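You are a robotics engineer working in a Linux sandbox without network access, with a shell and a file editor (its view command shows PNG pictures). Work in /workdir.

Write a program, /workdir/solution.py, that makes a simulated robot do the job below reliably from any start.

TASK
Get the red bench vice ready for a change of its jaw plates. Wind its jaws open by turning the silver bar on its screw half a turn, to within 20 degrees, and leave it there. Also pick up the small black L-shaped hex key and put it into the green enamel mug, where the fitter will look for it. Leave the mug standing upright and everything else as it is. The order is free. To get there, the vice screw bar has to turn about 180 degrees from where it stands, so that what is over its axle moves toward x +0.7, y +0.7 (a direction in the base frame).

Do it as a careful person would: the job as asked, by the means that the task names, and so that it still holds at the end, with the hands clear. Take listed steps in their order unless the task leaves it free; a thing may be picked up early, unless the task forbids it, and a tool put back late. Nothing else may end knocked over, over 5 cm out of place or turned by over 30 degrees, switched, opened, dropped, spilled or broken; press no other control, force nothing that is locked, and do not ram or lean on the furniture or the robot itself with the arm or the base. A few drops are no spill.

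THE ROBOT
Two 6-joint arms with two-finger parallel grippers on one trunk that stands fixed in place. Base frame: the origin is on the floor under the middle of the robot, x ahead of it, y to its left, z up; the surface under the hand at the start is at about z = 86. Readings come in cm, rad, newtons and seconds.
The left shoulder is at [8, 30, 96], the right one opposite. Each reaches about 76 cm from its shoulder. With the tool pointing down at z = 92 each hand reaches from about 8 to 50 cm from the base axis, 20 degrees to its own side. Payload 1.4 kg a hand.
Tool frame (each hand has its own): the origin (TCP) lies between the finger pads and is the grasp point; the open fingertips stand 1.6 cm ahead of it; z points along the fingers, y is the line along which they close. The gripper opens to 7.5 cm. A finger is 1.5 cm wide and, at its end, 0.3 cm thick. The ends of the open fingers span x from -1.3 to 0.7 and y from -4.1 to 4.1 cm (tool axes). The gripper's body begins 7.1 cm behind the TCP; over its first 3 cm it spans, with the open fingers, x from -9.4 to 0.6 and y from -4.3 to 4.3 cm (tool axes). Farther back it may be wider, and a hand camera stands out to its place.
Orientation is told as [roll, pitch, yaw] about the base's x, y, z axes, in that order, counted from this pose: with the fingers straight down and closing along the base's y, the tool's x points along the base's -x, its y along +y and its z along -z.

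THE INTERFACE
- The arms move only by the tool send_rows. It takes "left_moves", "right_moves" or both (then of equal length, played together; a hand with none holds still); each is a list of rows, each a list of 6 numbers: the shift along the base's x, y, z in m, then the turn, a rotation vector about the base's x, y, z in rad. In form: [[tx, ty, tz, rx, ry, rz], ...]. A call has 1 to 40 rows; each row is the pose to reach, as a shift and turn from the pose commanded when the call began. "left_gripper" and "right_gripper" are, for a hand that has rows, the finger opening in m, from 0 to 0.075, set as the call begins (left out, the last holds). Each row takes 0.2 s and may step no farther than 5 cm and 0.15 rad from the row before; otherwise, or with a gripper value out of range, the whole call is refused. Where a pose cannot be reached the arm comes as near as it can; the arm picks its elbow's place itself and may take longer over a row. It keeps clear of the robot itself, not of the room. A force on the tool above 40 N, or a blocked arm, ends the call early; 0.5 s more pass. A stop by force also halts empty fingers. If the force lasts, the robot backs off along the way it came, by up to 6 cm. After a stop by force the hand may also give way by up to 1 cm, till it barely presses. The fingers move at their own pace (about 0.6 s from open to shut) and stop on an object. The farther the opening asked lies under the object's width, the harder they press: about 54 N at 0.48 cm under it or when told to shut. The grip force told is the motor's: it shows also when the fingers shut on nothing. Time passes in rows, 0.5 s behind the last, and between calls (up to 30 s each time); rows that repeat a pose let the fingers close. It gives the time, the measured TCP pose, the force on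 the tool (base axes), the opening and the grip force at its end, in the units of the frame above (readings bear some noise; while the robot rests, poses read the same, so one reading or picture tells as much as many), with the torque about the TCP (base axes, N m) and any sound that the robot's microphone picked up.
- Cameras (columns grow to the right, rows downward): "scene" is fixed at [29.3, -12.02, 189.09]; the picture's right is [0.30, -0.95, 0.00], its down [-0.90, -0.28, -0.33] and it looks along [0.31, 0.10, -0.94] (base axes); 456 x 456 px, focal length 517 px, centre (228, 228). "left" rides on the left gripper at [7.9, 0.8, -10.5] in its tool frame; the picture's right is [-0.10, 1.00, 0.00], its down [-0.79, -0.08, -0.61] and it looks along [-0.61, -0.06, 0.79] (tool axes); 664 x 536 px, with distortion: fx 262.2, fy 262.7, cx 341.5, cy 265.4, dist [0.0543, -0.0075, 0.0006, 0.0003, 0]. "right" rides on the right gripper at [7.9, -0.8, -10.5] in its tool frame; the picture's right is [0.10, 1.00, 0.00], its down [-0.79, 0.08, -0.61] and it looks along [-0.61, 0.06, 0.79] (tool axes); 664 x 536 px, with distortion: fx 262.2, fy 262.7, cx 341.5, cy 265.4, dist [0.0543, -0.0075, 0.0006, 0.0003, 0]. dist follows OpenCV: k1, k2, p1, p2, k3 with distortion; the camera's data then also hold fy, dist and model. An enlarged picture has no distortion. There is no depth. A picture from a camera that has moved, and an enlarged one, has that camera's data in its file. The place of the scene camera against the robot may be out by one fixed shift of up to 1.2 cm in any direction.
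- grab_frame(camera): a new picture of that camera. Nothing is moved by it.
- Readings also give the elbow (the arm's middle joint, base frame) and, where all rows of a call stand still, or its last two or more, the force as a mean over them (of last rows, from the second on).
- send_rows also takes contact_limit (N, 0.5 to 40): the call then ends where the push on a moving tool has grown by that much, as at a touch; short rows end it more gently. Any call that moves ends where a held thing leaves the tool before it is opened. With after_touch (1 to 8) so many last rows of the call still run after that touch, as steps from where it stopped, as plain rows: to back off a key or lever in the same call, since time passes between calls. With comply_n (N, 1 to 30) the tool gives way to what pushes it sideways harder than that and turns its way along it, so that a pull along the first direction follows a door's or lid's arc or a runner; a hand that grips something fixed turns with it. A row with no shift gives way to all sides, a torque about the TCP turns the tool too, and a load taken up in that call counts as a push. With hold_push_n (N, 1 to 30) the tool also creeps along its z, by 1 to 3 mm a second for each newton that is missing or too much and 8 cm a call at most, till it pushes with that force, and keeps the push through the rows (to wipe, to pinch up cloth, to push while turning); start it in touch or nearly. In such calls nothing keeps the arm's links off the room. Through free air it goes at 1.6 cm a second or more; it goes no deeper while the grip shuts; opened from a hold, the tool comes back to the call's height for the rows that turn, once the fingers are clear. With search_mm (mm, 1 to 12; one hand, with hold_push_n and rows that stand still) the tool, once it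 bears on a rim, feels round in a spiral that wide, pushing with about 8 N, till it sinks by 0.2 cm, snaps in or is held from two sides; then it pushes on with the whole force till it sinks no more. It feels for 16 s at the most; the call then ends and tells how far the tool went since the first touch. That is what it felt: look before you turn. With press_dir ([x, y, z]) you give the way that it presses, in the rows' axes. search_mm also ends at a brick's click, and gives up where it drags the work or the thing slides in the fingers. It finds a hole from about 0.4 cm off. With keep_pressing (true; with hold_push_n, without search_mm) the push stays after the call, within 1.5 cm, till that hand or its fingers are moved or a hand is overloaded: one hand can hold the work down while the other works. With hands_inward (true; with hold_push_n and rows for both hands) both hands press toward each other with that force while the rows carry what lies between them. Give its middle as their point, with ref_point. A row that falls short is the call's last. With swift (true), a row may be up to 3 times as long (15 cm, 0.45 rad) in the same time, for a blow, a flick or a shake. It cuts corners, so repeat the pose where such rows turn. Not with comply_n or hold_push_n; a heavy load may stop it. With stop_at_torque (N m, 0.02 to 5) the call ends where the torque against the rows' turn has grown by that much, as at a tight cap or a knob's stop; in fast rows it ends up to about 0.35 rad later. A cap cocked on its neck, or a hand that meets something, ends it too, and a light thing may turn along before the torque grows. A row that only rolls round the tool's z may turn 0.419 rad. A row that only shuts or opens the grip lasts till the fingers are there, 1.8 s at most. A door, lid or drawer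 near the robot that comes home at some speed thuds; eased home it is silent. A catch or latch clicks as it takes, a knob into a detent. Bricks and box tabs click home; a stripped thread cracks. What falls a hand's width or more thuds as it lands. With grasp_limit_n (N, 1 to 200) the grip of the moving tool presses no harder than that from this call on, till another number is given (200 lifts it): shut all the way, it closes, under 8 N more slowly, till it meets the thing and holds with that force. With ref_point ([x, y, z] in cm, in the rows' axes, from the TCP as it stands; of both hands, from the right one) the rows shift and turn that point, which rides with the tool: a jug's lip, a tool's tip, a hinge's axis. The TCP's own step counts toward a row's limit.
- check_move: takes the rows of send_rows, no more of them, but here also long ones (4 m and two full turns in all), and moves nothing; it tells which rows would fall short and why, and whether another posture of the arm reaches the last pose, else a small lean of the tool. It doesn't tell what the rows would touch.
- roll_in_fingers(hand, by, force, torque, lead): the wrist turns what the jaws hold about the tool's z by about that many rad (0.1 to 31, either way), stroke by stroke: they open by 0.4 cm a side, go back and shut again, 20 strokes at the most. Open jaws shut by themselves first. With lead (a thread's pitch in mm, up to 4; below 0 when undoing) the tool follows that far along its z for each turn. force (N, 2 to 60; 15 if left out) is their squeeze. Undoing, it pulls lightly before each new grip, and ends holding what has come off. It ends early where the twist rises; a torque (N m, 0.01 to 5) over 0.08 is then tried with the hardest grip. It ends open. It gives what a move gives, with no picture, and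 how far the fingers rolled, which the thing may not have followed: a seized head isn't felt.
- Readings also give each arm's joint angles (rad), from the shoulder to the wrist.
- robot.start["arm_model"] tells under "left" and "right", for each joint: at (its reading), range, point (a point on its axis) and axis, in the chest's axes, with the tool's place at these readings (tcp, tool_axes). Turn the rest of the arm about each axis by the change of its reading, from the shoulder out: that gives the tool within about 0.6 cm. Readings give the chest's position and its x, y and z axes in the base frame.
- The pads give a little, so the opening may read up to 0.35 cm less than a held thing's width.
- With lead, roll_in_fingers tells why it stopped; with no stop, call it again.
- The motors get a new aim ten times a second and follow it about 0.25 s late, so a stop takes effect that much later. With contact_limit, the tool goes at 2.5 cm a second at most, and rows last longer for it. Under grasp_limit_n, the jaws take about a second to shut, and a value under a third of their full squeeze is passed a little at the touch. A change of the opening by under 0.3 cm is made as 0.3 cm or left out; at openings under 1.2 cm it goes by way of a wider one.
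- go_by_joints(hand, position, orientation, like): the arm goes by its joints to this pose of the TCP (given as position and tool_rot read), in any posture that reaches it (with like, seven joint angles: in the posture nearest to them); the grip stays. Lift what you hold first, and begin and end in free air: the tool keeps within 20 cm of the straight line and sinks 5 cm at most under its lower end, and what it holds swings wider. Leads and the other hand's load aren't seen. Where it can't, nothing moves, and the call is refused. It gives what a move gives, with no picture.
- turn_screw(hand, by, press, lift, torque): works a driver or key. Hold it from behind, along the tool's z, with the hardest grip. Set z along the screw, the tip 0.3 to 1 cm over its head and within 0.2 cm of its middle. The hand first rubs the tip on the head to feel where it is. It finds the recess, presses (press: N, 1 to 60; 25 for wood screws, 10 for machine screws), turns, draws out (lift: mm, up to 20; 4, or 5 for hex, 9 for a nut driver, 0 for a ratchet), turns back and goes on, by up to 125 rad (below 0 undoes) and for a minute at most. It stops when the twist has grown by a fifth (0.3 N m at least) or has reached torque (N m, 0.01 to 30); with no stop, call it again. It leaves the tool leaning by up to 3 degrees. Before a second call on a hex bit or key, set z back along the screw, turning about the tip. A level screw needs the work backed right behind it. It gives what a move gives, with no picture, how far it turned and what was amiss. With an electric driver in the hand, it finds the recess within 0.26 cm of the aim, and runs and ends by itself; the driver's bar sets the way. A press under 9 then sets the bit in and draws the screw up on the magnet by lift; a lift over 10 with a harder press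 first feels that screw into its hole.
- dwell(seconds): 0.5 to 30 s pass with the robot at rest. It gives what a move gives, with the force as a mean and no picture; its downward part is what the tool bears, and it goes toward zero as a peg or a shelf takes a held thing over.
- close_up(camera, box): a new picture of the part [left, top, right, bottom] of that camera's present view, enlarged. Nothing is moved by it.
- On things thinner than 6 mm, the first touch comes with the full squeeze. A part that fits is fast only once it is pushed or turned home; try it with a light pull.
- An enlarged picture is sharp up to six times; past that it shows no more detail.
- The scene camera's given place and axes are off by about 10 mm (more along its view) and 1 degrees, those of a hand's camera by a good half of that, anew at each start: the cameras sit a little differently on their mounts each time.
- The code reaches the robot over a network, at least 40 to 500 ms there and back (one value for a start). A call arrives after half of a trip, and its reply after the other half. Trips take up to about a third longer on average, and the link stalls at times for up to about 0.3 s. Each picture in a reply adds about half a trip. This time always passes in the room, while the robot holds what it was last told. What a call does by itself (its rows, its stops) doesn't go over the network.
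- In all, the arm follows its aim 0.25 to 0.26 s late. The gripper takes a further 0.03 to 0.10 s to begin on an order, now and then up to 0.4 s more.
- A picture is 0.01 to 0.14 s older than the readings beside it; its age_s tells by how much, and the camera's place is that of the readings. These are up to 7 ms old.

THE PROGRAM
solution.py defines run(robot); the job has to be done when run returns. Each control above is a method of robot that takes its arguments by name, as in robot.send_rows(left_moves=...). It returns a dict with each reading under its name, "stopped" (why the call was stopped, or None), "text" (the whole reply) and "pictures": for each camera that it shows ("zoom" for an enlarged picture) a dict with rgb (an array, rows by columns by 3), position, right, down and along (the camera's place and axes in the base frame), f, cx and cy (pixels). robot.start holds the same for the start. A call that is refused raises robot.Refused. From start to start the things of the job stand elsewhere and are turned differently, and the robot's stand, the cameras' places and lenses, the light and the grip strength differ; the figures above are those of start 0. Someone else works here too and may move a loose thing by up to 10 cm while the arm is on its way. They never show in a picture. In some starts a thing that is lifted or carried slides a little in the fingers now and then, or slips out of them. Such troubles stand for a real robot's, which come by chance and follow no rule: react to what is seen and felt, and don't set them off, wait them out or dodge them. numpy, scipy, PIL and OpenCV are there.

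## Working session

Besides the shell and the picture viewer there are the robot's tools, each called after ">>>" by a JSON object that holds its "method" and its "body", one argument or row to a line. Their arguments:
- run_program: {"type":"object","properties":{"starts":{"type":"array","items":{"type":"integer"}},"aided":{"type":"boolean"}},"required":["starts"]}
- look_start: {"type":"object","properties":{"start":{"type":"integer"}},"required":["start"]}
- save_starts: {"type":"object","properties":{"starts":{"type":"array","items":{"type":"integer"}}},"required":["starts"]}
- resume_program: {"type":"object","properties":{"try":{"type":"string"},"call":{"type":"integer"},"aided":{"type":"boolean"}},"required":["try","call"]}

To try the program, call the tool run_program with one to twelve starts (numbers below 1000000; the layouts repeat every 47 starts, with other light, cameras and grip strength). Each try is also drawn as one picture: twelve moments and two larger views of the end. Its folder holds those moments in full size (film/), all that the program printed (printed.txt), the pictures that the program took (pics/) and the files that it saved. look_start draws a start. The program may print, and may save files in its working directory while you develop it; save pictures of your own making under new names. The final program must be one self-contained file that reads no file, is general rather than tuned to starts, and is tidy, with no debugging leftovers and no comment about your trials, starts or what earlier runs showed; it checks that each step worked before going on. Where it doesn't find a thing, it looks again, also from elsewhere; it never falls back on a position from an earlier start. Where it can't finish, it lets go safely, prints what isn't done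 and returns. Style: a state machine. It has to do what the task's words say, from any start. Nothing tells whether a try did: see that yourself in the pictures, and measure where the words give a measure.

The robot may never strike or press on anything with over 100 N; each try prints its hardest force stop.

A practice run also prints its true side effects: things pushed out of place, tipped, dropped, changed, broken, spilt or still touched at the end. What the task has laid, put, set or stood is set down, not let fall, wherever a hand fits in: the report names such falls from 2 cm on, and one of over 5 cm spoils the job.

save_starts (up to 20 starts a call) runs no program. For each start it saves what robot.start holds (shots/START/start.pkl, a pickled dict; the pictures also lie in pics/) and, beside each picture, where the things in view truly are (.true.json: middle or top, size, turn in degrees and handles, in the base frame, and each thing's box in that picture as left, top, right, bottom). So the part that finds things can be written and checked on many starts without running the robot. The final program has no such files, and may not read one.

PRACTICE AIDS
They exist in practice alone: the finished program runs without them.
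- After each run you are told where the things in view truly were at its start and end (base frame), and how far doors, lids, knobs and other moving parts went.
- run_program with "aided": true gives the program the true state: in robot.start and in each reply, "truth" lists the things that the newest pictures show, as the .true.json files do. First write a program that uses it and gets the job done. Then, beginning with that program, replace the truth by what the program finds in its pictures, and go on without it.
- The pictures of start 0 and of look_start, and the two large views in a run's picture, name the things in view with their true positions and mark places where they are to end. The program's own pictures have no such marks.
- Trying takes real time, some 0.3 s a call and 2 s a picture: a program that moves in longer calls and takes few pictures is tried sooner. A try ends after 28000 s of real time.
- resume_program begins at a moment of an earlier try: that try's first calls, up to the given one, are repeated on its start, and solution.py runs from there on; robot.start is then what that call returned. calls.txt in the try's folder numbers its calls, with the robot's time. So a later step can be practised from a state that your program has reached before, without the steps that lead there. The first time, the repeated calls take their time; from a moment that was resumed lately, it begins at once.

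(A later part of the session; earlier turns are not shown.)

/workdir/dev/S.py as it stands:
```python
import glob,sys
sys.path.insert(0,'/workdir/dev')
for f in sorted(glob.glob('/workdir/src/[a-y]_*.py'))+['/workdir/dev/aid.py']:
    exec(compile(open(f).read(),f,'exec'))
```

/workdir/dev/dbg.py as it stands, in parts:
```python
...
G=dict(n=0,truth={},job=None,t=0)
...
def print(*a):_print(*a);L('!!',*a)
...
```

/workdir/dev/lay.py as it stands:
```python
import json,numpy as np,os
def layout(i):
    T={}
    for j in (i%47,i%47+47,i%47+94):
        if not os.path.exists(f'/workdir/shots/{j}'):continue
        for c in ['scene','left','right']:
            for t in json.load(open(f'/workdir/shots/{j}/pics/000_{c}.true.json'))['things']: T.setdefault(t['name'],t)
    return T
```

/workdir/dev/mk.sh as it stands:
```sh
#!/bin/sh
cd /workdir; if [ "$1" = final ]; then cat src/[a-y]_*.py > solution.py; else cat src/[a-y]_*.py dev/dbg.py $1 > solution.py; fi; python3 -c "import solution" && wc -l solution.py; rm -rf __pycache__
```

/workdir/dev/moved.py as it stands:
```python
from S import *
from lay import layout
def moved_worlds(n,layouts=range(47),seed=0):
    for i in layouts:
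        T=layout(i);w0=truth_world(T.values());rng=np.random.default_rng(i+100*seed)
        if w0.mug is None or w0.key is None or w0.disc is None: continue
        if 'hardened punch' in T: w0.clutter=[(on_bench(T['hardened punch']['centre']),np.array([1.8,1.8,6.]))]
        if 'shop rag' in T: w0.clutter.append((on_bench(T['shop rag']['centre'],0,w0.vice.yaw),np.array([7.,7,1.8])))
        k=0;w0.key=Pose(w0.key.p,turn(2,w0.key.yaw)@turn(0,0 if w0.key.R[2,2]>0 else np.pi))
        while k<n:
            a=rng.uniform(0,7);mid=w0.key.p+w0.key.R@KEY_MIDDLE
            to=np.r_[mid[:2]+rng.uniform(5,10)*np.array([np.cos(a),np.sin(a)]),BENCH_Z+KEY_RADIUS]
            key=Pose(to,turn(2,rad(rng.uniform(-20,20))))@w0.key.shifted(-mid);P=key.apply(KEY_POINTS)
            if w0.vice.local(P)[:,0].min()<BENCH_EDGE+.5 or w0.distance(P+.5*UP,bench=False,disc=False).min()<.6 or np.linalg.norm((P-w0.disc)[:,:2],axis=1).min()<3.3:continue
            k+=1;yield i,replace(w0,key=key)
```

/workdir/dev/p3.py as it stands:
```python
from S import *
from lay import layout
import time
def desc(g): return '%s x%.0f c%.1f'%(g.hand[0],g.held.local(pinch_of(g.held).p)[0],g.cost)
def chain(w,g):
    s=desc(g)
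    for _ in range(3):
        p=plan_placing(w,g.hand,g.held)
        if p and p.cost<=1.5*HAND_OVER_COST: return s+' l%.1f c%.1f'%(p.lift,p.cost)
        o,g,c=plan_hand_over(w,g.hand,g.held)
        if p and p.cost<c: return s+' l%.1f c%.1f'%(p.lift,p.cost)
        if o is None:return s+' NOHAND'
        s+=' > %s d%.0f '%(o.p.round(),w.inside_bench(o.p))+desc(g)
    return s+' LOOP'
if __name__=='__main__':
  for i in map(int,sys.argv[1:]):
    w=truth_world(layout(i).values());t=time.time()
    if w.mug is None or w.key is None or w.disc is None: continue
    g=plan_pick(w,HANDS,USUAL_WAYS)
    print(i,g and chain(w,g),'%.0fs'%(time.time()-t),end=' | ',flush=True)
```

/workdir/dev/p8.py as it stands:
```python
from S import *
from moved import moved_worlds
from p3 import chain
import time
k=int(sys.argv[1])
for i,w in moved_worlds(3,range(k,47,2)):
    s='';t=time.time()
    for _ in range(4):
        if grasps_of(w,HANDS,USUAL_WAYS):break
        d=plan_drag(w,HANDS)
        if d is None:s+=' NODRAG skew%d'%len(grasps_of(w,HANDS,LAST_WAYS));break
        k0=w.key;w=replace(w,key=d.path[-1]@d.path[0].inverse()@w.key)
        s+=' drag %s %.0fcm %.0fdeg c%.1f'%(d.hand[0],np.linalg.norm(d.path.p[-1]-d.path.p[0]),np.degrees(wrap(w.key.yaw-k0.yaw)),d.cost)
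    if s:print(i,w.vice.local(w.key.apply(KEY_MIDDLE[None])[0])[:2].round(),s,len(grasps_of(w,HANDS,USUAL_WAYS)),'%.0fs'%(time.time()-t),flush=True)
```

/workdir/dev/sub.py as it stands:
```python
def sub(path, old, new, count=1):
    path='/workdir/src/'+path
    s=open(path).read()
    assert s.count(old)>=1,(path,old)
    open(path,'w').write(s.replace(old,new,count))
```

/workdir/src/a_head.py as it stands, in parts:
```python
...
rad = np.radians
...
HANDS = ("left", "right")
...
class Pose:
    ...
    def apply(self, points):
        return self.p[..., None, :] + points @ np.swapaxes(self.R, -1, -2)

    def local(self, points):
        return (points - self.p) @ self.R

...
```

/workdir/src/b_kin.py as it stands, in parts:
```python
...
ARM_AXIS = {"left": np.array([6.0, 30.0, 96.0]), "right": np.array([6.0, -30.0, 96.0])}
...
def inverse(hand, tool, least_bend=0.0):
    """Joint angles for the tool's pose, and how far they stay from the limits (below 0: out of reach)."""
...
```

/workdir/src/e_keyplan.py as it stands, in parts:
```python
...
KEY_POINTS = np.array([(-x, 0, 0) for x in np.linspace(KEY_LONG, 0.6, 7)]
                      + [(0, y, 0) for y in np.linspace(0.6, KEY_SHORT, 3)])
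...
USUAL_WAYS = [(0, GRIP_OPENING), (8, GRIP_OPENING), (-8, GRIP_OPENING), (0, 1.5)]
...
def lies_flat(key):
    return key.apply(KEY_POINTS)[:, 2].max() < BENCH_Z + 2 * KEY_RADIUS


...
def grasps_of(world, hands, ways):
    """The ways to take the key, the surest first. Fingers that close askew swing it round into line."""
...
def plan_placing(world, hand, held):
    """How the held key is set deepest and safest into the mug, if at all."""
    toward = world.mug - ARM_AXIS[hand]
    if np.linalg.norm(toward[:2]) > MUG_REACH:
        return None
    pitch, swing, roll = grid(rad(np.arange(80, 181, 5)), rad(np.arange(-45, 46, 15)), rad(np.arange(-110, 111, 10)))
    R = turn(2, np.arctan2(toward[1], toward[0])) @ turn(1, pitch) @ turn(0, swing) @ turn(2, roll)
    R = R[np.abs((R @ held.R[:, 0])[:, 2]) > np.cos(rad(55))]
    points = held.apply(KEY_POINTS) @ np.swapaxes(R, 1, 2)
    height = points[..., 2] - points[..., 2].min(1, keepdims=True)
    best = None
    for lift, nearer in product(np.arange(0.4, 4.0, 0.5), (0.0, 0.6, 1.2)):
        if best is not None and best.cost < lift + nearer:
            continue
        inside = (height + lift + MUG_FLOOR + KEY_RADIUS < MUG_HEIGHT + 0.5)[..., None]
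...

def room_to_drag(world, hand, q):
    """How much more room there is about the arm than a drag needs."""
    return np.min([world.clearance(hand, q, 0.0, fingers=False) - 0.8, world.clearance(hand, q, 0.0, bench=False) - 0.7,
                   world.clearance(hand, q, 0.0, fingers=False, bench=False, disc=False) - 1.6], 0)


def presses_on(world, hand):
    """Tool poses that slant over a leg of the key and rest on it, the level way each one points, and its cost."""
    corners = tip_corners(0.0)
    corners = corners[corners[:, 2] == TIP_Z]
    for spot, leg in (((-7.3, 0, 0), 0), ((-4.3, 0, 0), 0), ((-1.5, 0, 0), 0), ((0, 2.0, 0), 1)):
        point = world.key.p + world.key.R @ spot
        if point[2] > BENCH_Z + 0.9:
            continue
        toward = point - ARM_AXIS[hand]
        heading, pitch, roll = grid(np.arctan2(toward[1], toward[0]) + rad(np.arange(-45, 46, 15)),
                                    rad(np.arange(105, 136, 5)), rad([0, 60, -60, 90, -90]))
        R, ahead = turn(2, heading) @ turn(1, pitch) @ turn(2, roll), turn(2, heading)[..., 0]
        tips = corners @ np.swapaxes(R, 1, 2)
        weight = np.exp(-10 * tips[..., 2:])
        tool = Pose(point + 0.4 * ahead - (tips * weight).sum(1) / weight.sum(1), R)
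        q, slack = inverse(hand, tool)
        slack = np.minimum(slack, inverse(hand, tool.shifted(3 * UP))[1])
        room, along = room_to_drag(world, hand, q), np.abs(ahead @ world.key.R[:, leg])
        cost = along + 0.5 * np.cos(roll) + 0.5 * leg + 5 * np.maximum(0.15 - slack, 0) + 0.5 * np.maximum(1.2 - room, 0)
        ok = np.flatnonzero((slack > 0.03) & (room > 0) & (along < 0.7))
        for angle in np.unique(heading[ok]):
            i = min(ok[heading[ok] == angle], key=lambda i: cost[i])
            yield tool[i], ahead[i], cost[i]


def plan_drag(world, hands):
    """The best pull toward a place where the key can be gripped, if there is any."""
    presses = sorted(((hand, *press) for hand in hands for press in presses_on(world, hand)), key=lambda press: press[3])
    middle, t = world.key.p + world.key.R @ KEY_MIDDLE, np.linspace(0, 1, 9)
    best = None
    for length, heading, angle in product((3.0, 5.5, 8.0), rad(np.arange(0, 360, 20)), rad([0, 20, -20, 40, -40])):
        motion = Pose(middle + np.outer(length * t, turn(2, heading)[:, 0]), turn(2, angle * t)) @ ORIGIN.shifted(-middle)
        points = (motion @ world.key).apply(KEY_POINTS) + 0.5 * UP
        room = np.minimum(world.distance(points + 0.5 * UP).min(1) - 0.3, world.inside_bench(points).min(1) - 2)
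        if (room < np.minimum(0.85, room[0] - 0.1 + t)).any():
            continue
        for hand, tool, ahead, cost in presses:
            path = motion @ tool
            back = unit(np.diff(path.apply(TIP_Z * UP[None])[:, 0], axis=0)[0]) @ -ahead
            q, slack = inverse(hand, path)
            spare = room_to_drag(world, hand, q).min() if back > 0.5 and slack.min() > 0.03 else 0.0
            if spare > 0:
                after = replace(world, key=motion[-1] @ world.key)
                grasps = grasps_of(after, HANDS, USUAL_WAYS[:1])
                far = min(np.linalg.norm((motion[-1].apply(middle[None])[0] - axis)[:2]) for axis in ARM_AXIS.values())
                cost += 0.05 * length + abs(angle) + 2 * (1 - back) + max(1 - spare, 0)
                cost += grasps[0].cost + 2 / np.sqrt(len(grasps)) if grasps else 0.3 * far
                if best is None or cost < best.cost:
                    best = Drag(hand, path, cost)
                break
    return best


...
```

>>> {"method": "run_program", "body": {
  "starts": [121,146,147,159,167,135]
}}

```text
start 121: the program ran to its end; ended at 298 s after 143 calls; force stops 0; side effects: none; picture: runs/037_start121/film.png
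truly, at the start (base frame, cm): vice screw bar middle [42.0, 20.0, 90.6], turned to 0.0 degrees (shut 0.0, open 200.0); hex key middle [54.6, -0.9, 87.0], turned -6.0 degrees; mug top [80.1, 8.5, 86.4], turned 92.0 degrees; vice jaw middle [49.5, 20.0, 93.0], slid to 0.0 (shut 0.0, open 8.0); swarf-coated parallel middle [56.5, -53.0, 87.2], turned -94.0 degrees; shop rag middle [69.5, -17.0, 86.3], its own corners [[64.0, -25.4, 86.1], [64.6, -25.4, 86.3], [64.6, -25.1, 86.4], [64.1, -24.7, 86.6]], 27% lying open; swarf-coated parallel middle [63.5, -53.0, 87.2], turned -86.0 degrees; hardness sample middle [54.6, -1.0, 86.7], turned 0.0 degrees; drills drawer middle [66.8, 0.0, 73.1], slid to 0.0 (shut 0.0, open 41.6)
truly, at the end (base frame, cm): vice screw bar middle [41.7, 20.0, 90.6], turned to 173.9 degrees (shut 0.0, open 200.0); hex key middle [81.3, 7.1, 91.1], turned 100.0 degrees; mug top [80.1, 8.4, 86.4], turned 92.0 degrees; vice jaw middle [49.2, 20.0, 93.0], slid to 0.29 (shut 0.0, open 8.0); swarf-coated parallel middle [56.5, -53.0, 87.2], turned -94.0 degrees; hardness sample middle [54.6, -1.0, 86.7], turned 0.0 degrees
truly, parts that move: vice screw bar turns from 0 (shut) to 200 (open) degrees: 0 at the start, 0 to 173.9 on the way, 173.9 at the end; vice jaw slides from 0 (shut) to 80 (open) mm: 0 at the start, 0 to 2.9 on the way, 2.9 at the end; drills drawer slides from 0 (shut) to 416 (open) mm: 0 at the start, 0 to 0 on the way, 0 at the end
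APPROACH_KEY: the key is not where it was seen before
CARRY_KEY: the left arm was stopped: stopped in row 8 (left hand): the held thing left the tool; the commanded pose is now the measured one
RECOVER: the key is not in the fingers
Done: the key is in the mug and the bar has turned 176 degrees.

start 146: the program ran to its end; ended at 311 s after 113 calls; force stops 0; side effects: none; picture: runs/037_start146/film.png
truly, at the start (base frame, cm): vice screw bar middle [47.4, 4.9, 90.6], turned to 0.0 degrees (shut 0.0, open 200.0); hex key middle [70.8, 5.6, 87.0], turned 39.0 degrees; mug top [81.5, 32.4, 86.4], turned -74.0 degrees; vice jaw middle [52.6, 10.2, 93.0], slid to 0.0 (shut 0.0, open 8.0); hardened punch middle [74.4, 38.7, 88.5], turned 45.0 degrees; hardness sample middle [70.9, 5.5, 86.7], turned 45.0 degrees; enamel mug middle [81.9, 30.9, 90.0], turned -74.0 degrees
truly, at the end (base frame, cm): vice screw bar middle [47.2, 4.7, 90.6], turned to 177.1 degrees (shut 0.0, open 200.0); hex key middle [80.9, 33.2, 90.5], turned -1.0 degrees; mug top [81.5, 32.4, 86.4], turned -74.0 degrees; vice jaw middle [52.4, 10.0, 93.0], slid to 0.3 (shut 0.0, open 8.0)
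truly, parts that move: vice screw bar turns from 0 (shut) to 200 (open) degrees: 0 at the start, 0 to 177.1 on the way, 177.1 at the end; vice jaw slides from 0 (shut) to 80 (open) mm: 0 at the start, 0 to 3 on the way, 3 at the end; drills drawer slides from 0 (shut) to 416 (open) mm: 0 at the start, 0 to 0 on the way, 0 at the end
Done: the key is in the mug and the bar has turned 180 degrees.

start 147: the program ran to its end; ended at 255 s after 104 calls; force stops 0; side effects: none; picture: runs/037_start147/film.png
truly, at the start (base frame, cm): vice screw bar middle [52.0, 15.0, 90.6], turned to 0.0 degrees (shut 0.0, open 200.0); hex key middle [61.1, -5.9, 87.0], turned -6.0 degrees; mug top [79.2, 7.3, 86.4], turned -3.0 degrees; vice jaw middle [59.5, 15.0, 93.0], slid to 0.0 (shut 0.0, open 8.0); hardness sample middle [61.1, -6.0, 86.7], turned 0.0 degrees; swarf-coated parallel middle [66.5, -58.0, 87.2], turned -94.0 degrees; shop rag middle [79.5, -22.0, 86.3], its own corners [[74.0, -30.4, 86.1], [74.6, -30.4, 86.3], [74.6, -30.1, 86.4], [74.1, -29.7, 86.6]], 27% lying open; swarf-coated parallel middle [73.5, -58.0, 87.2], turned -86.0 degrees
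truly, at the end (base frame, cm): vice screw bar middle [51.7, 15.0, 90.6], turned to 176.5 degrees (shut 0.0, open 200.0); hex key middle [79.1, 9.0, 90.7], turned -79.0 degrees; mug top [79.3, 7.3, 86.4], turned -4.0 degrees; vice jaw middle [59.2, 15.0, 93.0], slid to 0.29 (shut 0.0, open 8.0)
truly, parts that move: vice screw bar turns from 0 (shut) to 200 (open) degrees: 0 at the start, 0 to 176.5 on the way, 176.5 at the end; vice jaw slides from 0 (shut) to 80 (open) mm: 0 at the start, 0 to 2.9 on the way, 2.9 at the end; drills drawer slides from 0 (shut) to 416 (open) mm: 0 at the start, 0 to 0 on the way, 0 at the end
Done: the key is in the mug and the bar has turned 187 degrees.

start 159: the program ran to its end; ended at 219 s after 106 calls; force stops 0; side effects: none; picture: runs/037_start159/film.png
truly, at the start (base frame, cm): vice screw bar middle [42.0, 15.0, 90.6], turned to 0.0 degrees (shut 0.0, open 200.0); hex key middle [62.3, -5.9, 87.0], turned -6.0 degrees; mug top [77.8, -3.5, 86.4], turned -13.0 degrees; vice jaw middle [49.5, 15.0, 93.0], slid to 0.0 (shut 0.0, open 8.0); shop rag middle [69.5, -22.0, 86.3], its own corners [[64.0, -30.4, 86.1], [64.6, -30.4, 86.3], [64.6, -30.1, 86.4], [64.1, -29.7, 86.6]], 27% lying open; swarf-coated parallel middle [56.5, -58.0, 87.2], turned -94.0 degrees; hardness sample middle [62.3, -6.0, 86.7], turned 0.0 degrees; swarf-coated parallel middle [63.5, -58.0, 87.2], turned -86.0 degrees; drills drawer middle [66.8, -5.0, 73.1], slid to 0.0 (shut 0.0, open 41.6)
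truly, at the end (base frame, cm): vice screw bar middle [41.7, 15.0, 90.6], turned to 174.9 degrees (shut 0.0, open 200.0); hex key middle [78.3, -3.4, 90.0], turned 135.0 degrees; mug top [77.8, -3.5, 86.4], turned -13.0 degrees; vice jaw middle [49.2, 15.0, 93.0], slid to 0.29 (shut 0.0, open 8.0); swarf-coated parallel middle [56.5, -58.0, 87.2], turned -94.0 degrees
truly, parts that move: vice screw bar turns from 0 (shut) to 200 (open) degrees: 0 at the start, 0 to 174.9 on the way, 174.9 at the end; vice jaw slides from 0 (shut) to 80 (open) mm: 0 at the start, 0 to 2.9 on the way, 2.9 at the end; drills drawer slides from 0 (shut) to 416 (open) mm: 0 at the start, 0 to 0 on the way, 0 at the end
Done: the key is in the mug and the bar has turned 174 degrees.

start 167: the program ran to its end; ended at 303 s after 134 calls; force stops 0; side effects: none; picture: runs/037_start167/film.png
truly, at the start (base frame, cm): vice screw bar middle [47.4, -2.1, 90.6], turned to 0.0 degrees (shut 0.0, open 200.0); hex key middle [67.8, 1.5, 87.0], turned 39.0 degrees; mug top [66.0, 26.2, 86.4], turned -92.0 degrees; enamel mug middle [66.0, 24.7, 90.0], turned -92.0 degrees; vice jaw middle [52.6, 3.2, 93.0], slid to 0.0 (shut 0.0, open 8.0); hardened punch middle [71.4, 34.6, 88.5], turned 45.0 degrees; hardness sample middle [67.9, 1.4, 86.7], turned 45.0 degrees
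truly, at the end (base frame, cm): vice screw bar middle [47.2, -2.3, 90.6], turned to 177.1 degrees (shut 0.0, open 200.0); hex key middle [65.4, 26.8, 90.4], turned 8.0 degrees; mug top [66.1, 26.2, 86.4], turned -92.0 degrees; vice jaw middle [52.4, 2.9, 93.0], slid to 0.3 (shut 0.0, open 8.0); enamel mug middle [66.0, 24.7, 90.0], turned -92.0 degrees
truly, parts that move: vice screw bar turns from 0 (shut) to 200 (open) degrees: 0 at the start, 0 to 177.1 on the way, 177.1 at the end; vice jaw slides from 0 (shut) to 80 (open) mm: 0 at the start, 0 to 3 on the way, 3 at the end; drills drawer slides from 0 (shut) to 416 (open) mm: 0 at the start, 0 to 0 on the way, 0 at the end
Done: the key is in the mug and the bar has turned 178 degrees.

start 135: the program ran to its end; ended at 193 s after 99 calls; force stops 0; side effects: none; picture: runs/037_start135/film.png
truly, at the start (base frame, cm): vice screw bar middle [52.0, 5.0, 90.6], turned to 0.0 degrees (shut 0.0, open 200.0); hex key middle [63.9, -15.9, 87.0], turned -6.0 degrees; mug top [78.8, -5.9, 86.4], turned -97.0 degrees; hardness sample middle [63.9, -16.0, 86.7], turned 0.0 degrees; vice jaw middle [59.5, 5.0, 93.0], slid to 0.0 (shut 0.0, open 8.0); shop rag middle [79.5, -32.0, 86.3], its own corners [[74.0, -40.4, 86.1], [74.6, -40.4, 86.3], [74.6, -40.1, 86.4], [74.1, -39.7, 86.6]], 27% lying open; drills drawer middle [76.8, -15.0, 73.1], slid to 0.0 (shut 0.0, open 41.6)
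truly, at the end (base frame, cm): vice screw bar middle [51.7, 5.0, 90.6], turned to 171.4 degrees (shut 0.0, open 200.0); hex key middle [78.7, -6.7, 90.0], turned 143.0 degrees; mug top [78.8, -5.9, 86.4], turned -97.0 degrees; vice jaw middle [59.2, 5.0, 93.0], slid to 0.29 (shut 0.0, open 8.0); hardness sample middle [63.9, -16.0, 86.7], turned 0.0 degrees
truly, parts that move: vice screw bar turns from 0 (shut) to 200 (open) degrees: 0 at the start, 0 to 171.4 on the way, 171.4 at the end; vice jaw slides from 0 (shut) to 80 (open) mm: 0 at the start, 0 to 2.9 on the way, 2.9 at the end; drills drawer slides from 0 (shut) to 416 (open) mm: 0 at the start, 0 to 0 on the way, 0 at the end
Done: the key is in the mug and the bar has turned 175 degrees.
```

View /workdir/runs/037_start121/film.png

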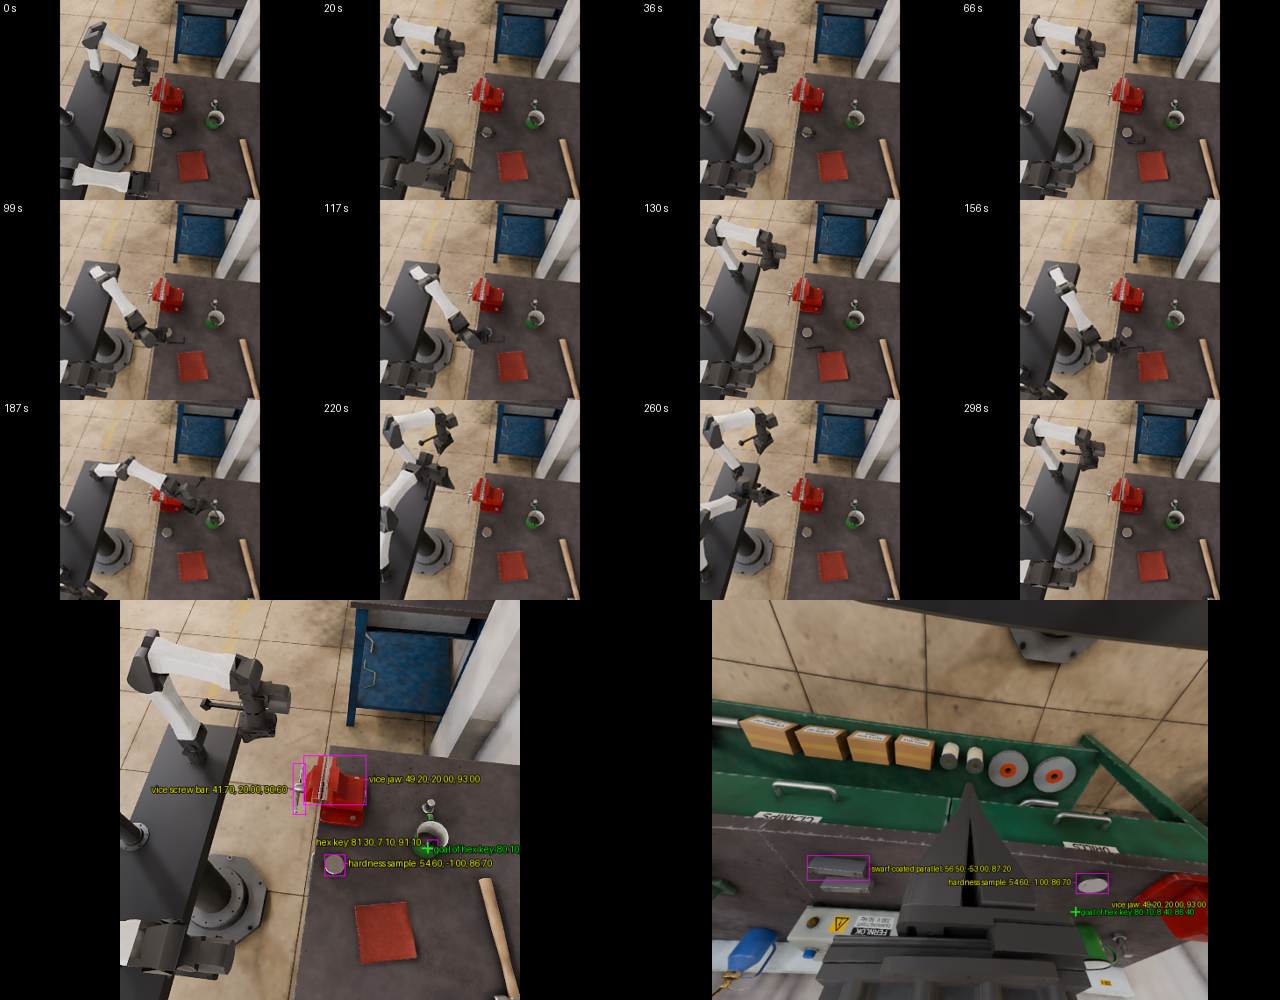

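```bash
cd /workdir && grep -E "^[A-Z!]|placing|grasp|held|inmug" runs/037_start121/log.txt | cut -c1-150 | head -50
```

```text
PREPARE t0 call 0
SURVEY t29 call 14
   inmug 3 0.34 [79.51  8.75 86.  ]
APPROACH_KEY t29 call 22
!! APPROACH_KEY: the key is not where it was seen before
RECOVER t60 call 25
SURVEY t60 call 25
   inmug 8 0.32 [79.52  8.75 86.  ]
APPROACH_KEY t66 call 31
   grasp left at [-8.7 -0.   0. ] leg in tool [-0.61  0.    0.79] y.z 0.00 open 2.2 bite 0.25 cost 2.0
APPROACH_KEY t81 call 34
   grasp left at [-8.7 -0.   0. ] leg in tool [-0.61  0.    0.79] y.z 0.00 open 2.2 bite 0.25 cost 1.8
GRASP_KEY t99 call 38
   fit 16 find_held_key q [0.8] sh [0.58] s 0.61 d [ 0.11 -0.   -0.02] [-0.2  2.7 -0.6] prior 0.4
   fit 17 find_held_key q [0.81] sh [0.57] s 0.61 d [ 0.3   0.   -0.06] [ 0.3  2.7 -0.5] prior 0.6
CARRY_KEY t120 call 54
   placing lift 2.4 cost 2.8
!! CARRY_KEY: the left arm was stopped: stopped in row 8 (left hand): the held thing left the tool; the commanded pose is now the measured one
RECOVER t125 call 55
!! RECOVER: the key is not in the fingers
RECOVER t125 call 55
SURVEY t125 call 55
   inmug 18 0.32 [79.17  7.35 86.  ]
APPROACH_KEY t129 call 63
   grasp left at [-8.8 -0.  -0. ] leg in tool [-0.38  0.    0.92] y.z 0.00 open 2.2 bite 0.25 cost 2.8
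GRASP_KEY t154 call 68
   fit 24 find_held_key q [0.55] sh [0.85] s 0.50 d [ 0.21 -0.01 -0.04] [-0.   1.9  0.4] prior 0.4
   fit 25 find_held_key q [0.58] sh [1.] s 0.55 d [ 0.45 -0.02 -0.66] [ 0.2 -2.3  0.2] prior 0.6
CARRY_KEY t171 call 80
   placing lift 2.4 cost 2.4
   fit 27 find_held_key q [0.47] sh [0.81] s 0.42 d [0.14 0.01 0.01] [-0.4  2.3 -0.6] prior 0.4
   fit 28 find_held_key q [0.55] sh [0.81] s 0.49 d [ 0.25  0.   -0.01] [-0.2  2.1  0.3] prior 0.6
INSERT_KEY t182 call 86
   placing lift 2.4 cost 3.6
   fit 30 find_held_key q [0.27] sh [0.83] s 0.24 d [ 0.01 -0.04 -0.04] [ 0.3  1.9 -1.5] prior 0.4
   fit 31 find_held_key q [0.37] sh [0.91] s 0.33 d [ 0.43 -0.06 -0.46] [-3.4  0.1 -0.2] prior 0.6
SURVEY t200 call 96
   inmug 32 0.69 [80.13  7.55 86.  ]
WATCH_BAR t208 call 102
PUSH_BAR t220 call 106
WATCH_BAR t245 call 120
PUSH_BAR t252 call 123
WATCH_BAR t282 call 138
FINISH t289 call 141
!! Done: the key is in the mug and the bar has turned 176 degrees.
```

```bash
cd /workdir/dev && cat > p11.py <<'E'
from S import *
from moved import moved_worlds
import pickle
out=[]
k=int(sys.argv[1])
for i,w in moved_worlds(4,range(k,47,2)):
    if not grasps_of(w,HANDS,USUAL_WAYS): out.append((i,w.key.p,w.key.R))
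pickle.dump(out,open('/tmp/hard%d.pkl'%k,'wb'));print(len(out))
E
(timeout 550 python3 p11.py 0 & timeout 550 python3 p11.py 1; wait); (timeout 500 python3 p8.py 0 > /tmp/a.txt & timeout 500 python3 p8.py 1 > /tmp/b.txt; wait); cat /tmp/a.txt /tmp/b.txt
```

```text
26
13
16 [ 24. -27.]  drag r 6cm 20deg c4.4 26 0s
18 [ 22. -16.]  drag r 3cm 0deg c5.1 61 0s
20 [ 25. -18.]  drag l 5cm 0deg c5.5 8 1s
26 [ 24. -16.]  NODRAG skew0 0 0s
26 [ 24. -18.]  NODRAG skew0 0 0s
30 [ 18. -21.]  drag l 3cm 0deg c7.3 3 1s
30 [ 20. -20.]  drag l 3cm 0deg c6.3 3 1s
36 [ 29. -10.]  drag l 9cm 20deg c4.1 52 1s
36 [ 27. -14.]  drag l 6cm 0deg c5.8 12 1s
1 [ 20. -19.]  drag l 3cm 0deg c5.9 3 1s
1 [ 18. -19.]  drag l 6cm 0deg c7.1 4 0s
1 [ 19. -21.]  drag l 3cm 0deg c6.3 3 1s
5 [ 18. -26.]  NODRAG skew0 0 0s
5 [ 19. -12.]  NODRAG skew2 0 0s
5 [ 25. -18.]  NODRAG skew0 0 0s
9 [ 24. -29.]  NODRAG skew0 0 0s
9 [ 19. -28.]  NODRAG skew0 0 0s
9 [ 23. -32.]  NODRAG skew0 0 0s
11 [ 25. -17.]  drag l 8cm 0deg c7.3 8 0s
13 [ 26. -17.]  drag r 2cm -20deg c23.9 NODRAG skew0 0 1s
19 [ 30. -22.]  drag l 8cm 20deg c7.6 3 1s
19 [ 16. -28.]  NODRAG skew0 0 0s
29 [ 26. -17.]  drag l 7cm -20deg c6.5 7 1s
29 [ 29. -18.]  drag l 8cm 0deg c5.8 6 1s
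31 [ 22. -11.]  NODRAG skew0 0 0s
33 [ 15. -11.]  NODRAG skew0 0 0s
33 [ 19. -12.]  drag r 3cm 20deg c6.0 25 1s
39 [ 35. -19.]  drag l 9cm 40deg c5.0 13 0s
39 [ 15. -19.]  drag l 2cm -20deg c7.2 5 0s
```

```bash
cd /workdir/dev && cat > p12.py <<'E'
from S import *
from moved import moved_worlds
for i,w in moved_worlds(3,[26,5,9,13,19,31,33]):
    if grasps_of(w,HANDS,USUAL_WAYS) or plan_drag(w,HANDS) and i!=13:continue
    P=w.key.apply(KEY_POINTS)
    print(i,'vice',w.vice.p[:2],'%.0f'%np.degrees(w.vice.yaw),'key',w.key.p[:2],'%.0f'%np.degrees(w.key.yaw),'disc',w.disc[:2],'mug',w.mug[:2],[ (h[0],np.linalg.norm((P-a)[:,:2],axis=1)[[0,6,9]].round().tolist(),len(list(presses_on(w,h)))) for h,a in ARM_AXIS.items()])
E
python3 p12.py
```

```text
26 vice [47.4 -2.1] 45 key [79.5   5.77] 27 disc [67.9  1.4] mug [66.  26.2] [('l', [71.0, 77.0, 75.0], 0), ('r', [73.0, 81.0, 82.0], 0)]
26 vice [47.4 -2.1] 45 key [79.69  5.36] 56 disc [67.9  1.4] mug [66.  26.2] [('l', [76.0, 78.0, 74.0], 0), ('r', [74.0, 81.0, 80.0], 0)]
5 vice [47.4  4.9] 45 key [82.33  1.92] 40 disc [70.9  5.5] mug [81.5 32.4] [('l', [77.0, 81.0, 78.0], 0), ('r', [74.0, 82.0, 82.0], 0)]
5 vice [47.4  4.9] 45 key [73.18 11.83] 34 disc [70.9  5.5] mug [81.5 32.4] [('l', [64.0, 69.0, 67.0], 0), ('r', [70.0, 79.0, 79.0], 0)]
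5 vice [47.4  4.9] 45 key [81.88 12.03] 28 disc [70.9  5.5] mug [81.5 32.4] [('l', [71.0, 78.0, 76.0], 0), ('r', [78.0, 86.0, 87.0], 0)]
9 vice [ 50. -13.] 90 key [78.76 15.94] 88 disc [71.  12.8] mug [55.5 21.4] [('l', [76.0, 74.0, 71.0], 0), ('r', [81.0, 86.0, 83.0], 0)]
9 vice [ 50. -13.] 90 key [77.17 10.69] 101 disc [71.  12.8] mug [55.5 21.4] [('l', [78.0, 74.0, 71.0], 0), ('r', [79.0, 82.0, 79.0], 0)]
9 vice [ 50. -13.] 90 key [83.5  14.27] 65 disc [71.  12.8] mug [55.5 21.4] [('l', [77.0, 79.0, 76.0], 0), ('r', [82.0, 89.0, 87.0], 0)]
13 vice [68.6  9.2] -45 key [ 79.88 -20.95] -39 disc [ 68.2 -15.2] mug [ 76.1 -29.6] [('l', [81.0, 89.0, 90.0], 0), ('r', [68.0, 74.0, 77.0], 3)]
19 vice [ 50. -13.] 90 key [78.64  7.83] 76 disc [71.   9.2] mug [61.3 36.9] [('l', [77.0, 76.0, 73.0], 0), ('r', [76.0, 82.0, 79.0], 0)]
31 vice [42. 10.] -0 key [68.03 -1.63] -14 disc [59.  -3.5] mug [74.2 -6.4] [('l', [61.0, 69.0, 69.0], 0), ('r', [61.0, 68.0, 70.0], 6)]
33 vice [42. 10.] -0 key [61.62 -1.45] -12 disc [59. -7.] mug [73.9  2.6] [('l', [55.0, 63.0, 63.0], 0), ('r', [56.0, 62.0, 65.0], 10)]
```

```bash
cd /workdir/dev && cp ../src/e_keyplan.py /tmp/e_keyplan.bak && python3 - <<'E'
from sub import sub
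sub('e_keyplan.py','(((-7.3, 0, 0), 0), ((-4.3, 0, 0), 0), ((-1.5, 0, 0), 0), ((0, 2.0, 0), 1))','[((-x, 0, 0), 0) for x in (8.3, 6.5, 4.3, 1.5)] + [((0, y, 0), 1) for y in (1.6, 2.6)]')
sub('e_keyplan.py','rad([0, 60, -60, 90, -90])','rad([0, 60, -60, 90, -90, 110, -110])')
sub('e_keyplan.py','rad(np.arange(-45, 46, 15)),\n                                    rad(np.arange(105, 136, 5))','rad(np.arange(-60, 61, 15)),\n                                    rad(np.arange(105, 141, 5))')
sub('e_keyplan.py','product((3.0, 5.5, 8.0)','product((1.5, 3.0, 5.5, 8.0)')
E
time python3 p12.py
```

```text
26 vice [47.4 -2.1] 45 key [79.5   5.77] 27 disc [67.9  1.4] mug [66.  26.2] [('l', [71.0, 77.0, 75.0], 0), ('r', [73.0, 81.0, 82.0], 0)]
26 vice [47.4 -2.1] 45 key [79.69  5.36] 56 disc [67.9  1.4] mug [66.  26.2] [('l', [76.0, 78.0, 74.0], 0), ('r', [74.0, 81.0, 80.0], 0)]
5 vice [47.4  4.9] 45 key [82.33  1.92] 40 disc [70.9  5.5] mug [81.5 32.4] [('l', [77.0, 81.0, 78.0], 0), ('r', [74.0, 82.0, 82.0], 0)]
5 vice [47.4  4.9] 45 key [73.18 11.83] 34 disc [70.9  5.5] mug [81.5 32.4] [('l', [64.0, 69.0, 67.0], 0), ('r', [70.0, 79.0, 79.0], 0)]
5 vice [47.4  4.9] 45 key [81.88 12.03] 28 disc [70.9  5.5] mug [81.5 32.4] [('l', [71.0, 78.0, 76.0], 0), ('r', [78.0, 86.0, 87.0], 0)]
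9 vice [ 50. -13.] 90 key [78.76 15.94] 88 disc [71.  12.8] mug [55.5 21.4] [('l', [76.0, 74.0, 71.0], 0), ('r', [81.0, 86.0, 83.0], 0)]
9 vice [ 50. -13.] 90 key [77.17 10.69] 101 disc [71.  12.8] mug [55.5 21.4] [('l', [78.0, 74.0, 71.0], 0), ('r', [79.0, 82.0, 79.0], 0)]
9 vice [ 50. -13.] 90 key [83.5  14.27] 65 disc [71.  12.8] mug [55.5 21.4] [('l', [77.0, 79.0, 76.0], 0), ('r', [82.0, 89.0, 87.0], 0)]
13 vice [68.6  9.2] -45 key [ 79.88 -20.95] -39 disc [ 68.2 -15.2] mug [ 76.1 -29.6] [('l', [81.0, 89.0, 90.0], 0), ('r', [68.0, 74.0, 77.0], 3)]
19 vice [ 50. -13.] 90 key [78.64  7.83] 76 disc [71.   9.2] mug [61.3 36.9] [('l', [77.0, 76.0, 73.0], 0), ('r', [76.0, 82.0, 79.0], 0)]
31 vice [42. 10.] -0 key [68.03 -1.63] -14 disc [59.  -3.5] mug [74.2 -6.4] [('l', [61.0, 69.0, 69.0], 0), ('r', [61.0, 68.0, 70.0], 9)]
real	0m12.189s
user	0m11.997s
sys	0m0.363s
```

```bash
cd /workdir/dev && ls exp*.py | tr '\n' ' '; python3 - <<'E'
from sub import sub
sub('e_keyplan.py','(room > 0) & (along < 0.7))','(room > 0) & (along < ALONG[1]) & (along >= ALONG[0]))')
sub('e_keyplan.py','if back > 0.5 and','if BACK[1] >= back > BACK[0] and')
sub('e_keyplan.py','def room_to_drag','ALONG, BACK = [0, 1.1], [-0.1, 1.1]\n\n\ndef room_to_drag')
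E
time python3 p12.py; cat > exp40.py <<'E'
_pfk=plan_for_key
def plan_for_key(world,hands,may):
    n=G['job'].drags
    if not lies_flat(world.key): return _pfk(world,hands,may)
    ALONG[:],BACK[:]=[([.9,1.1],[.8,1.1]),([0,.7],[-.2,.25]),([.9,1.1],[-.2,.3]),([.9,1.1],[.8,1.1])][min(n,3)]
    if n>=4: G['job'].key_tries=99;G['job'].bar_tries=99;return None
    d=plan_drag(world,hands)
    if d is None: G['job'].drags+=1;print('none',n);return plan_for_key(world,hands,may)
    k=d.path[-1]@d.path[0].inverse()@world.key
    print(n,d.hand,'key',world.key.p,'%.0f'%np.degrees(world.key.yaw),'->',k.p,'%.0f'%np.degrees(k.yaw),'at',world.key.local(d.path.p[0]),'y.z %.2f'%d.path.R[0][2,1])
    return d
E
cd ..; dev/mk.sh dev/exp40.py
```

```text
exp1.py exp2.py exp3.py 26 vice [47.4 -2.1] 45 key [79.5   5.77] 27 disc [67.9  1.4] mug [66.  26.2] [('l', [71.0, 77.0, 75.0], 0), ('r', [73.0, 81.0, 82.0], 0)]
26 vice [47.4 -2.1] 45 key [79.69  5.36] 56 disc [67.9  1.4] mug [66.  26.2] [('l', [76.0, 78.0, 74.0], 0), ('r', [74.0, 81.0, 80.0], 0)]
5 vice [47.4  4.9] 45 key [81.88 12.03] 28 disc [70.9  5.5] mug [81.5 32.4] [('l', [71.0, 78.0, 76.0], 0), ('r', [78.0, 86.0, 87.0], 0)]
9 vice [ 50. -13.] 90 key [77.17 10.69] 101 disc [71.  12.8] mug [55.5 21.4] [('l', [78.0, 74.0, 71.0], 0), ('r', [79.0, 82.0, 79.0], 0)]
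9 vice [ 50. -13.] 90 key [83.5  14.27] 65 disc [71.  12.8] mug [55.5 21.4] [('l', [77.0, 79.0, 76.0], 0), ('r', [82.0, 89.0, 87.0], 0)]
13 vice [68.6  9.2] -45 key [ 79.88 -20.95] -39 disc [ 68.2 -15.2] mug [ 76.1 -29.6] [('l', [81.0, 89.0, 90.0], 0), ('r', [68.0, 74.0, 77.0], 4)]
19 vice [ 50. -13.] 90 key [78.64  7.83] 76 disc [71.   9.2] mug [61.3 36.9] [('l', [77.0, 76.0, 73.0], 0), ('r', [76.0, 82.0, 79.0], 0)]
31 vice [42. 10.] -0 key [68.03 -1.63] -14 disc [59.  -3.5] mug [74.2 -6.4] [('l', [61.0, 69.0, 69.0], 0), ('r', [61.0, 68.0, 70.0], 16)]
2092 solution.py
real	0m12.121s
user	0m11.998s
sys	0m0.320s
```

>>> {"method": "run_program", "body": {
  "starts": [121]
}}

```text
start 121: the program ran to its end; ended at 288 s after 145 calls; force stops 0; side effects: hex key was dragged, not carried; picture: runs/038_start121/film.png
truly, at the start (base frame, cm): vice screw bar middle [42.0, 20.0, 90.6], turned to 0.0 degrees (shut 0.0, open 200.0); hex key middle [54.6, -0.9, 87.0], turned -6.0 degrees; mug top [80.1, 8.5, 86.4], turned 92.0 degrees; vice jaw middle [49.5, 20.0, 93.0], slid to 0.0 (shut 0.0, open 8.0); swarf-coated parallel middle [56.5, -53.0, 87.2], turned -94.0 degrees; shop rag middle [69.5, -17.0, 86.3], its own corners [[64.0, -25.4, 86.1], [64.6, -25.4, 86.3], [64.6, -25.1, 86.4], [64.1, -24.7, 86.6]], 27% lying open; swarf-coated parallel middle [63.5, -53.0, 87.2], turned -86.0 degrees; hardness sample middle [54.6, -1.0, 86.7], turned 0.0 degrees; drills drawer middle [66.8, 0.0, 73.1], slid to 0.0 (shut 0.0, open 41.6)
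truly, at the end (base frame, cm): vice screw bar middle [42.0, 20.0, 90.6], turned to 0.0 degrees (shut 0.0, open 200.0); hex key middle [61.2, -3.7, 86.2], turned 16.0 degrees; mug top [80.1, 8.5, 86.4], turned 92.0 degrees; vice jaw middle [49.5, 20.0, 93.0], slid to 0.0 (shut 0.0, open 8.0); swarf-coated parallel middle [56.5, -53.0, 87.2], turned -94.0 degrees; hardness sample middle [54.6, -1.0, 86.7], turned 0.0 degrees
truly, parts that move: vice screw bar turns from 0 (shut) to 200 (open) degrees: 0 at the start, 0 to 0 on the way, 0 at the end; vice jaw slides from 0 (shut) to 80 (open) mm: 0 at the start, 0 to 0 on the way, 0 at the end; drills drawer slides from 0 (shut) to 416 (open) mm: 0 at the start, 0 to 0 on the way, 0 at the end
APPROACH_KEY: the key is not where it was seen before
0 right key [66.96 -3.9  86.27] 14 -> [64.14 -4.92 86.27] 14 at [-8.71  0.35  1.47] y.z 0.60
0 right key [67.62 -3.23 86.27] 14 -> [62.45 -5.11 86.27] 14 at [-8.71  0.34  1.47] y.z 0.60
0 right key [67.62 -3.23 86.27] 14 -> [62.45 -5.11 86.27] 14 at [-8.71  0.34  1.47] y.z 0.60
0 right key [67.23 -3.4  86.27] 14 -> [64.42 -4.43 86.27] 14 at [-8.71  0.34  1.47] y.z 0.60
1 left key [65.55 -4.   86.27] 14 -> [64.05 -4.   86.27] 14 at [-4.69  0.52  1.4 ] y.z 0.66
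1 left key [66.87 -5.23 86.27] 14 -> [68.28 -4.72 86.27] 14 at [-6.87  0.53  1.4 ] y.z 0.66
1 left key [66.87 -5.23 86.27] 14 -> [68.28 -4.72 86.27] 14 at [-6.87  0.53  1.4 ] y.z 0.66
1 left key [66.17 -5.05 86.27] 14 -> [67.32 -4.09 86.27] 14 at [-7.02  0.11  1.47] y.z -0.60
2 right key [67.19 -4.79 86.27] 13 -> [67.45 -6.27 86.27] 13 at [-8.71  0.35  1.47] y.z 0.60
2 right key [66.82 -3.77 86.27] 13 -> [67.08 -5.25 86.27] 13 at [-8.71  0.34  1.47] y.z 0.60
3 right key [67.98 -3.15 86.27] 17 -> [62.81 -5.03 86.27] 17 at [-8.69  0.37  1.47] y.z 0.60
3 right key [67.55 -3.06 86.27] 17 -> [64.73 -4.08 86.27] 17 at [-8.69  0.37  1.47] y.z 0.60
APPROACH_KEY: the key is out of reach
Not done: the hex key is not in the mug.
Not done: the bar is not seen at half a turn.
```

```bash
cd /workdir && grep -c "^DRAG_KEY" runs/*/log.txt | grep -v ":0"; ls runs/038_start121 | grep -v -E "^o[0-9]|^world"; grep -E "findkey|DRAG" runs/038_start121/log.txt | awk '$4>0.6 || /DRAG/'; grep -rl "side effects" runs/ --include=*.txt --include=*.json | head
```

```text
runs/023_start36/log.txt:1
runs/023_start6/log.txt:1
runs/025_start95/log.txt:2
runs/026_start111/log.txt:1
runs/038_start121/log.txt:4
calls.txt
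film
film.png
log.txt
moves.txt
mv.pkl
pics
printed.txt
solution.py
   findkey 4 5 0.68 [58.29 -2.37 87.67] yaw -5
   findkey 5 15 0.68 [58.19 -3.21 87.67] yaw -5
   findkey 6 2 0.72 [58.09 -2.89 87.67] yaw -9
   findkey 10 15 0.95 [66.52 -3.66 86.27] yaw 14
   findkey 11 2 0.83 [66.96 -3.9  86.27] yaw 14
DRAG_KEY t95 call 40
   findkey 21 15 0.95 [65.49 -3.64 86.27] yaw 14
   findkey 22 2 0.81 [65.55 -4.   86.27] yaw 14
DRAG_KEY t163 call 72
   findkey 29 15 0.78 [67.21 -4.29 86.27] yaw 17
   findkey 30 2 0.82 [67.19 -4.79 86.27] yaw 13
DRAG_KEY t206 call 95
   findkey 38 15 0.94 [67.54 -2.98 86.27] yaw 16
   findkey 39 2 0.81 [67.98 -3.15 86.27] yaw 17
DRAG_KEY t254 call 122
   findkey 47 15 0.94 [65.46 -3.32 86.27] yaw 16
   findkey 48 2 0.81 [65.93 -3.5  86.27] yaw 17
```

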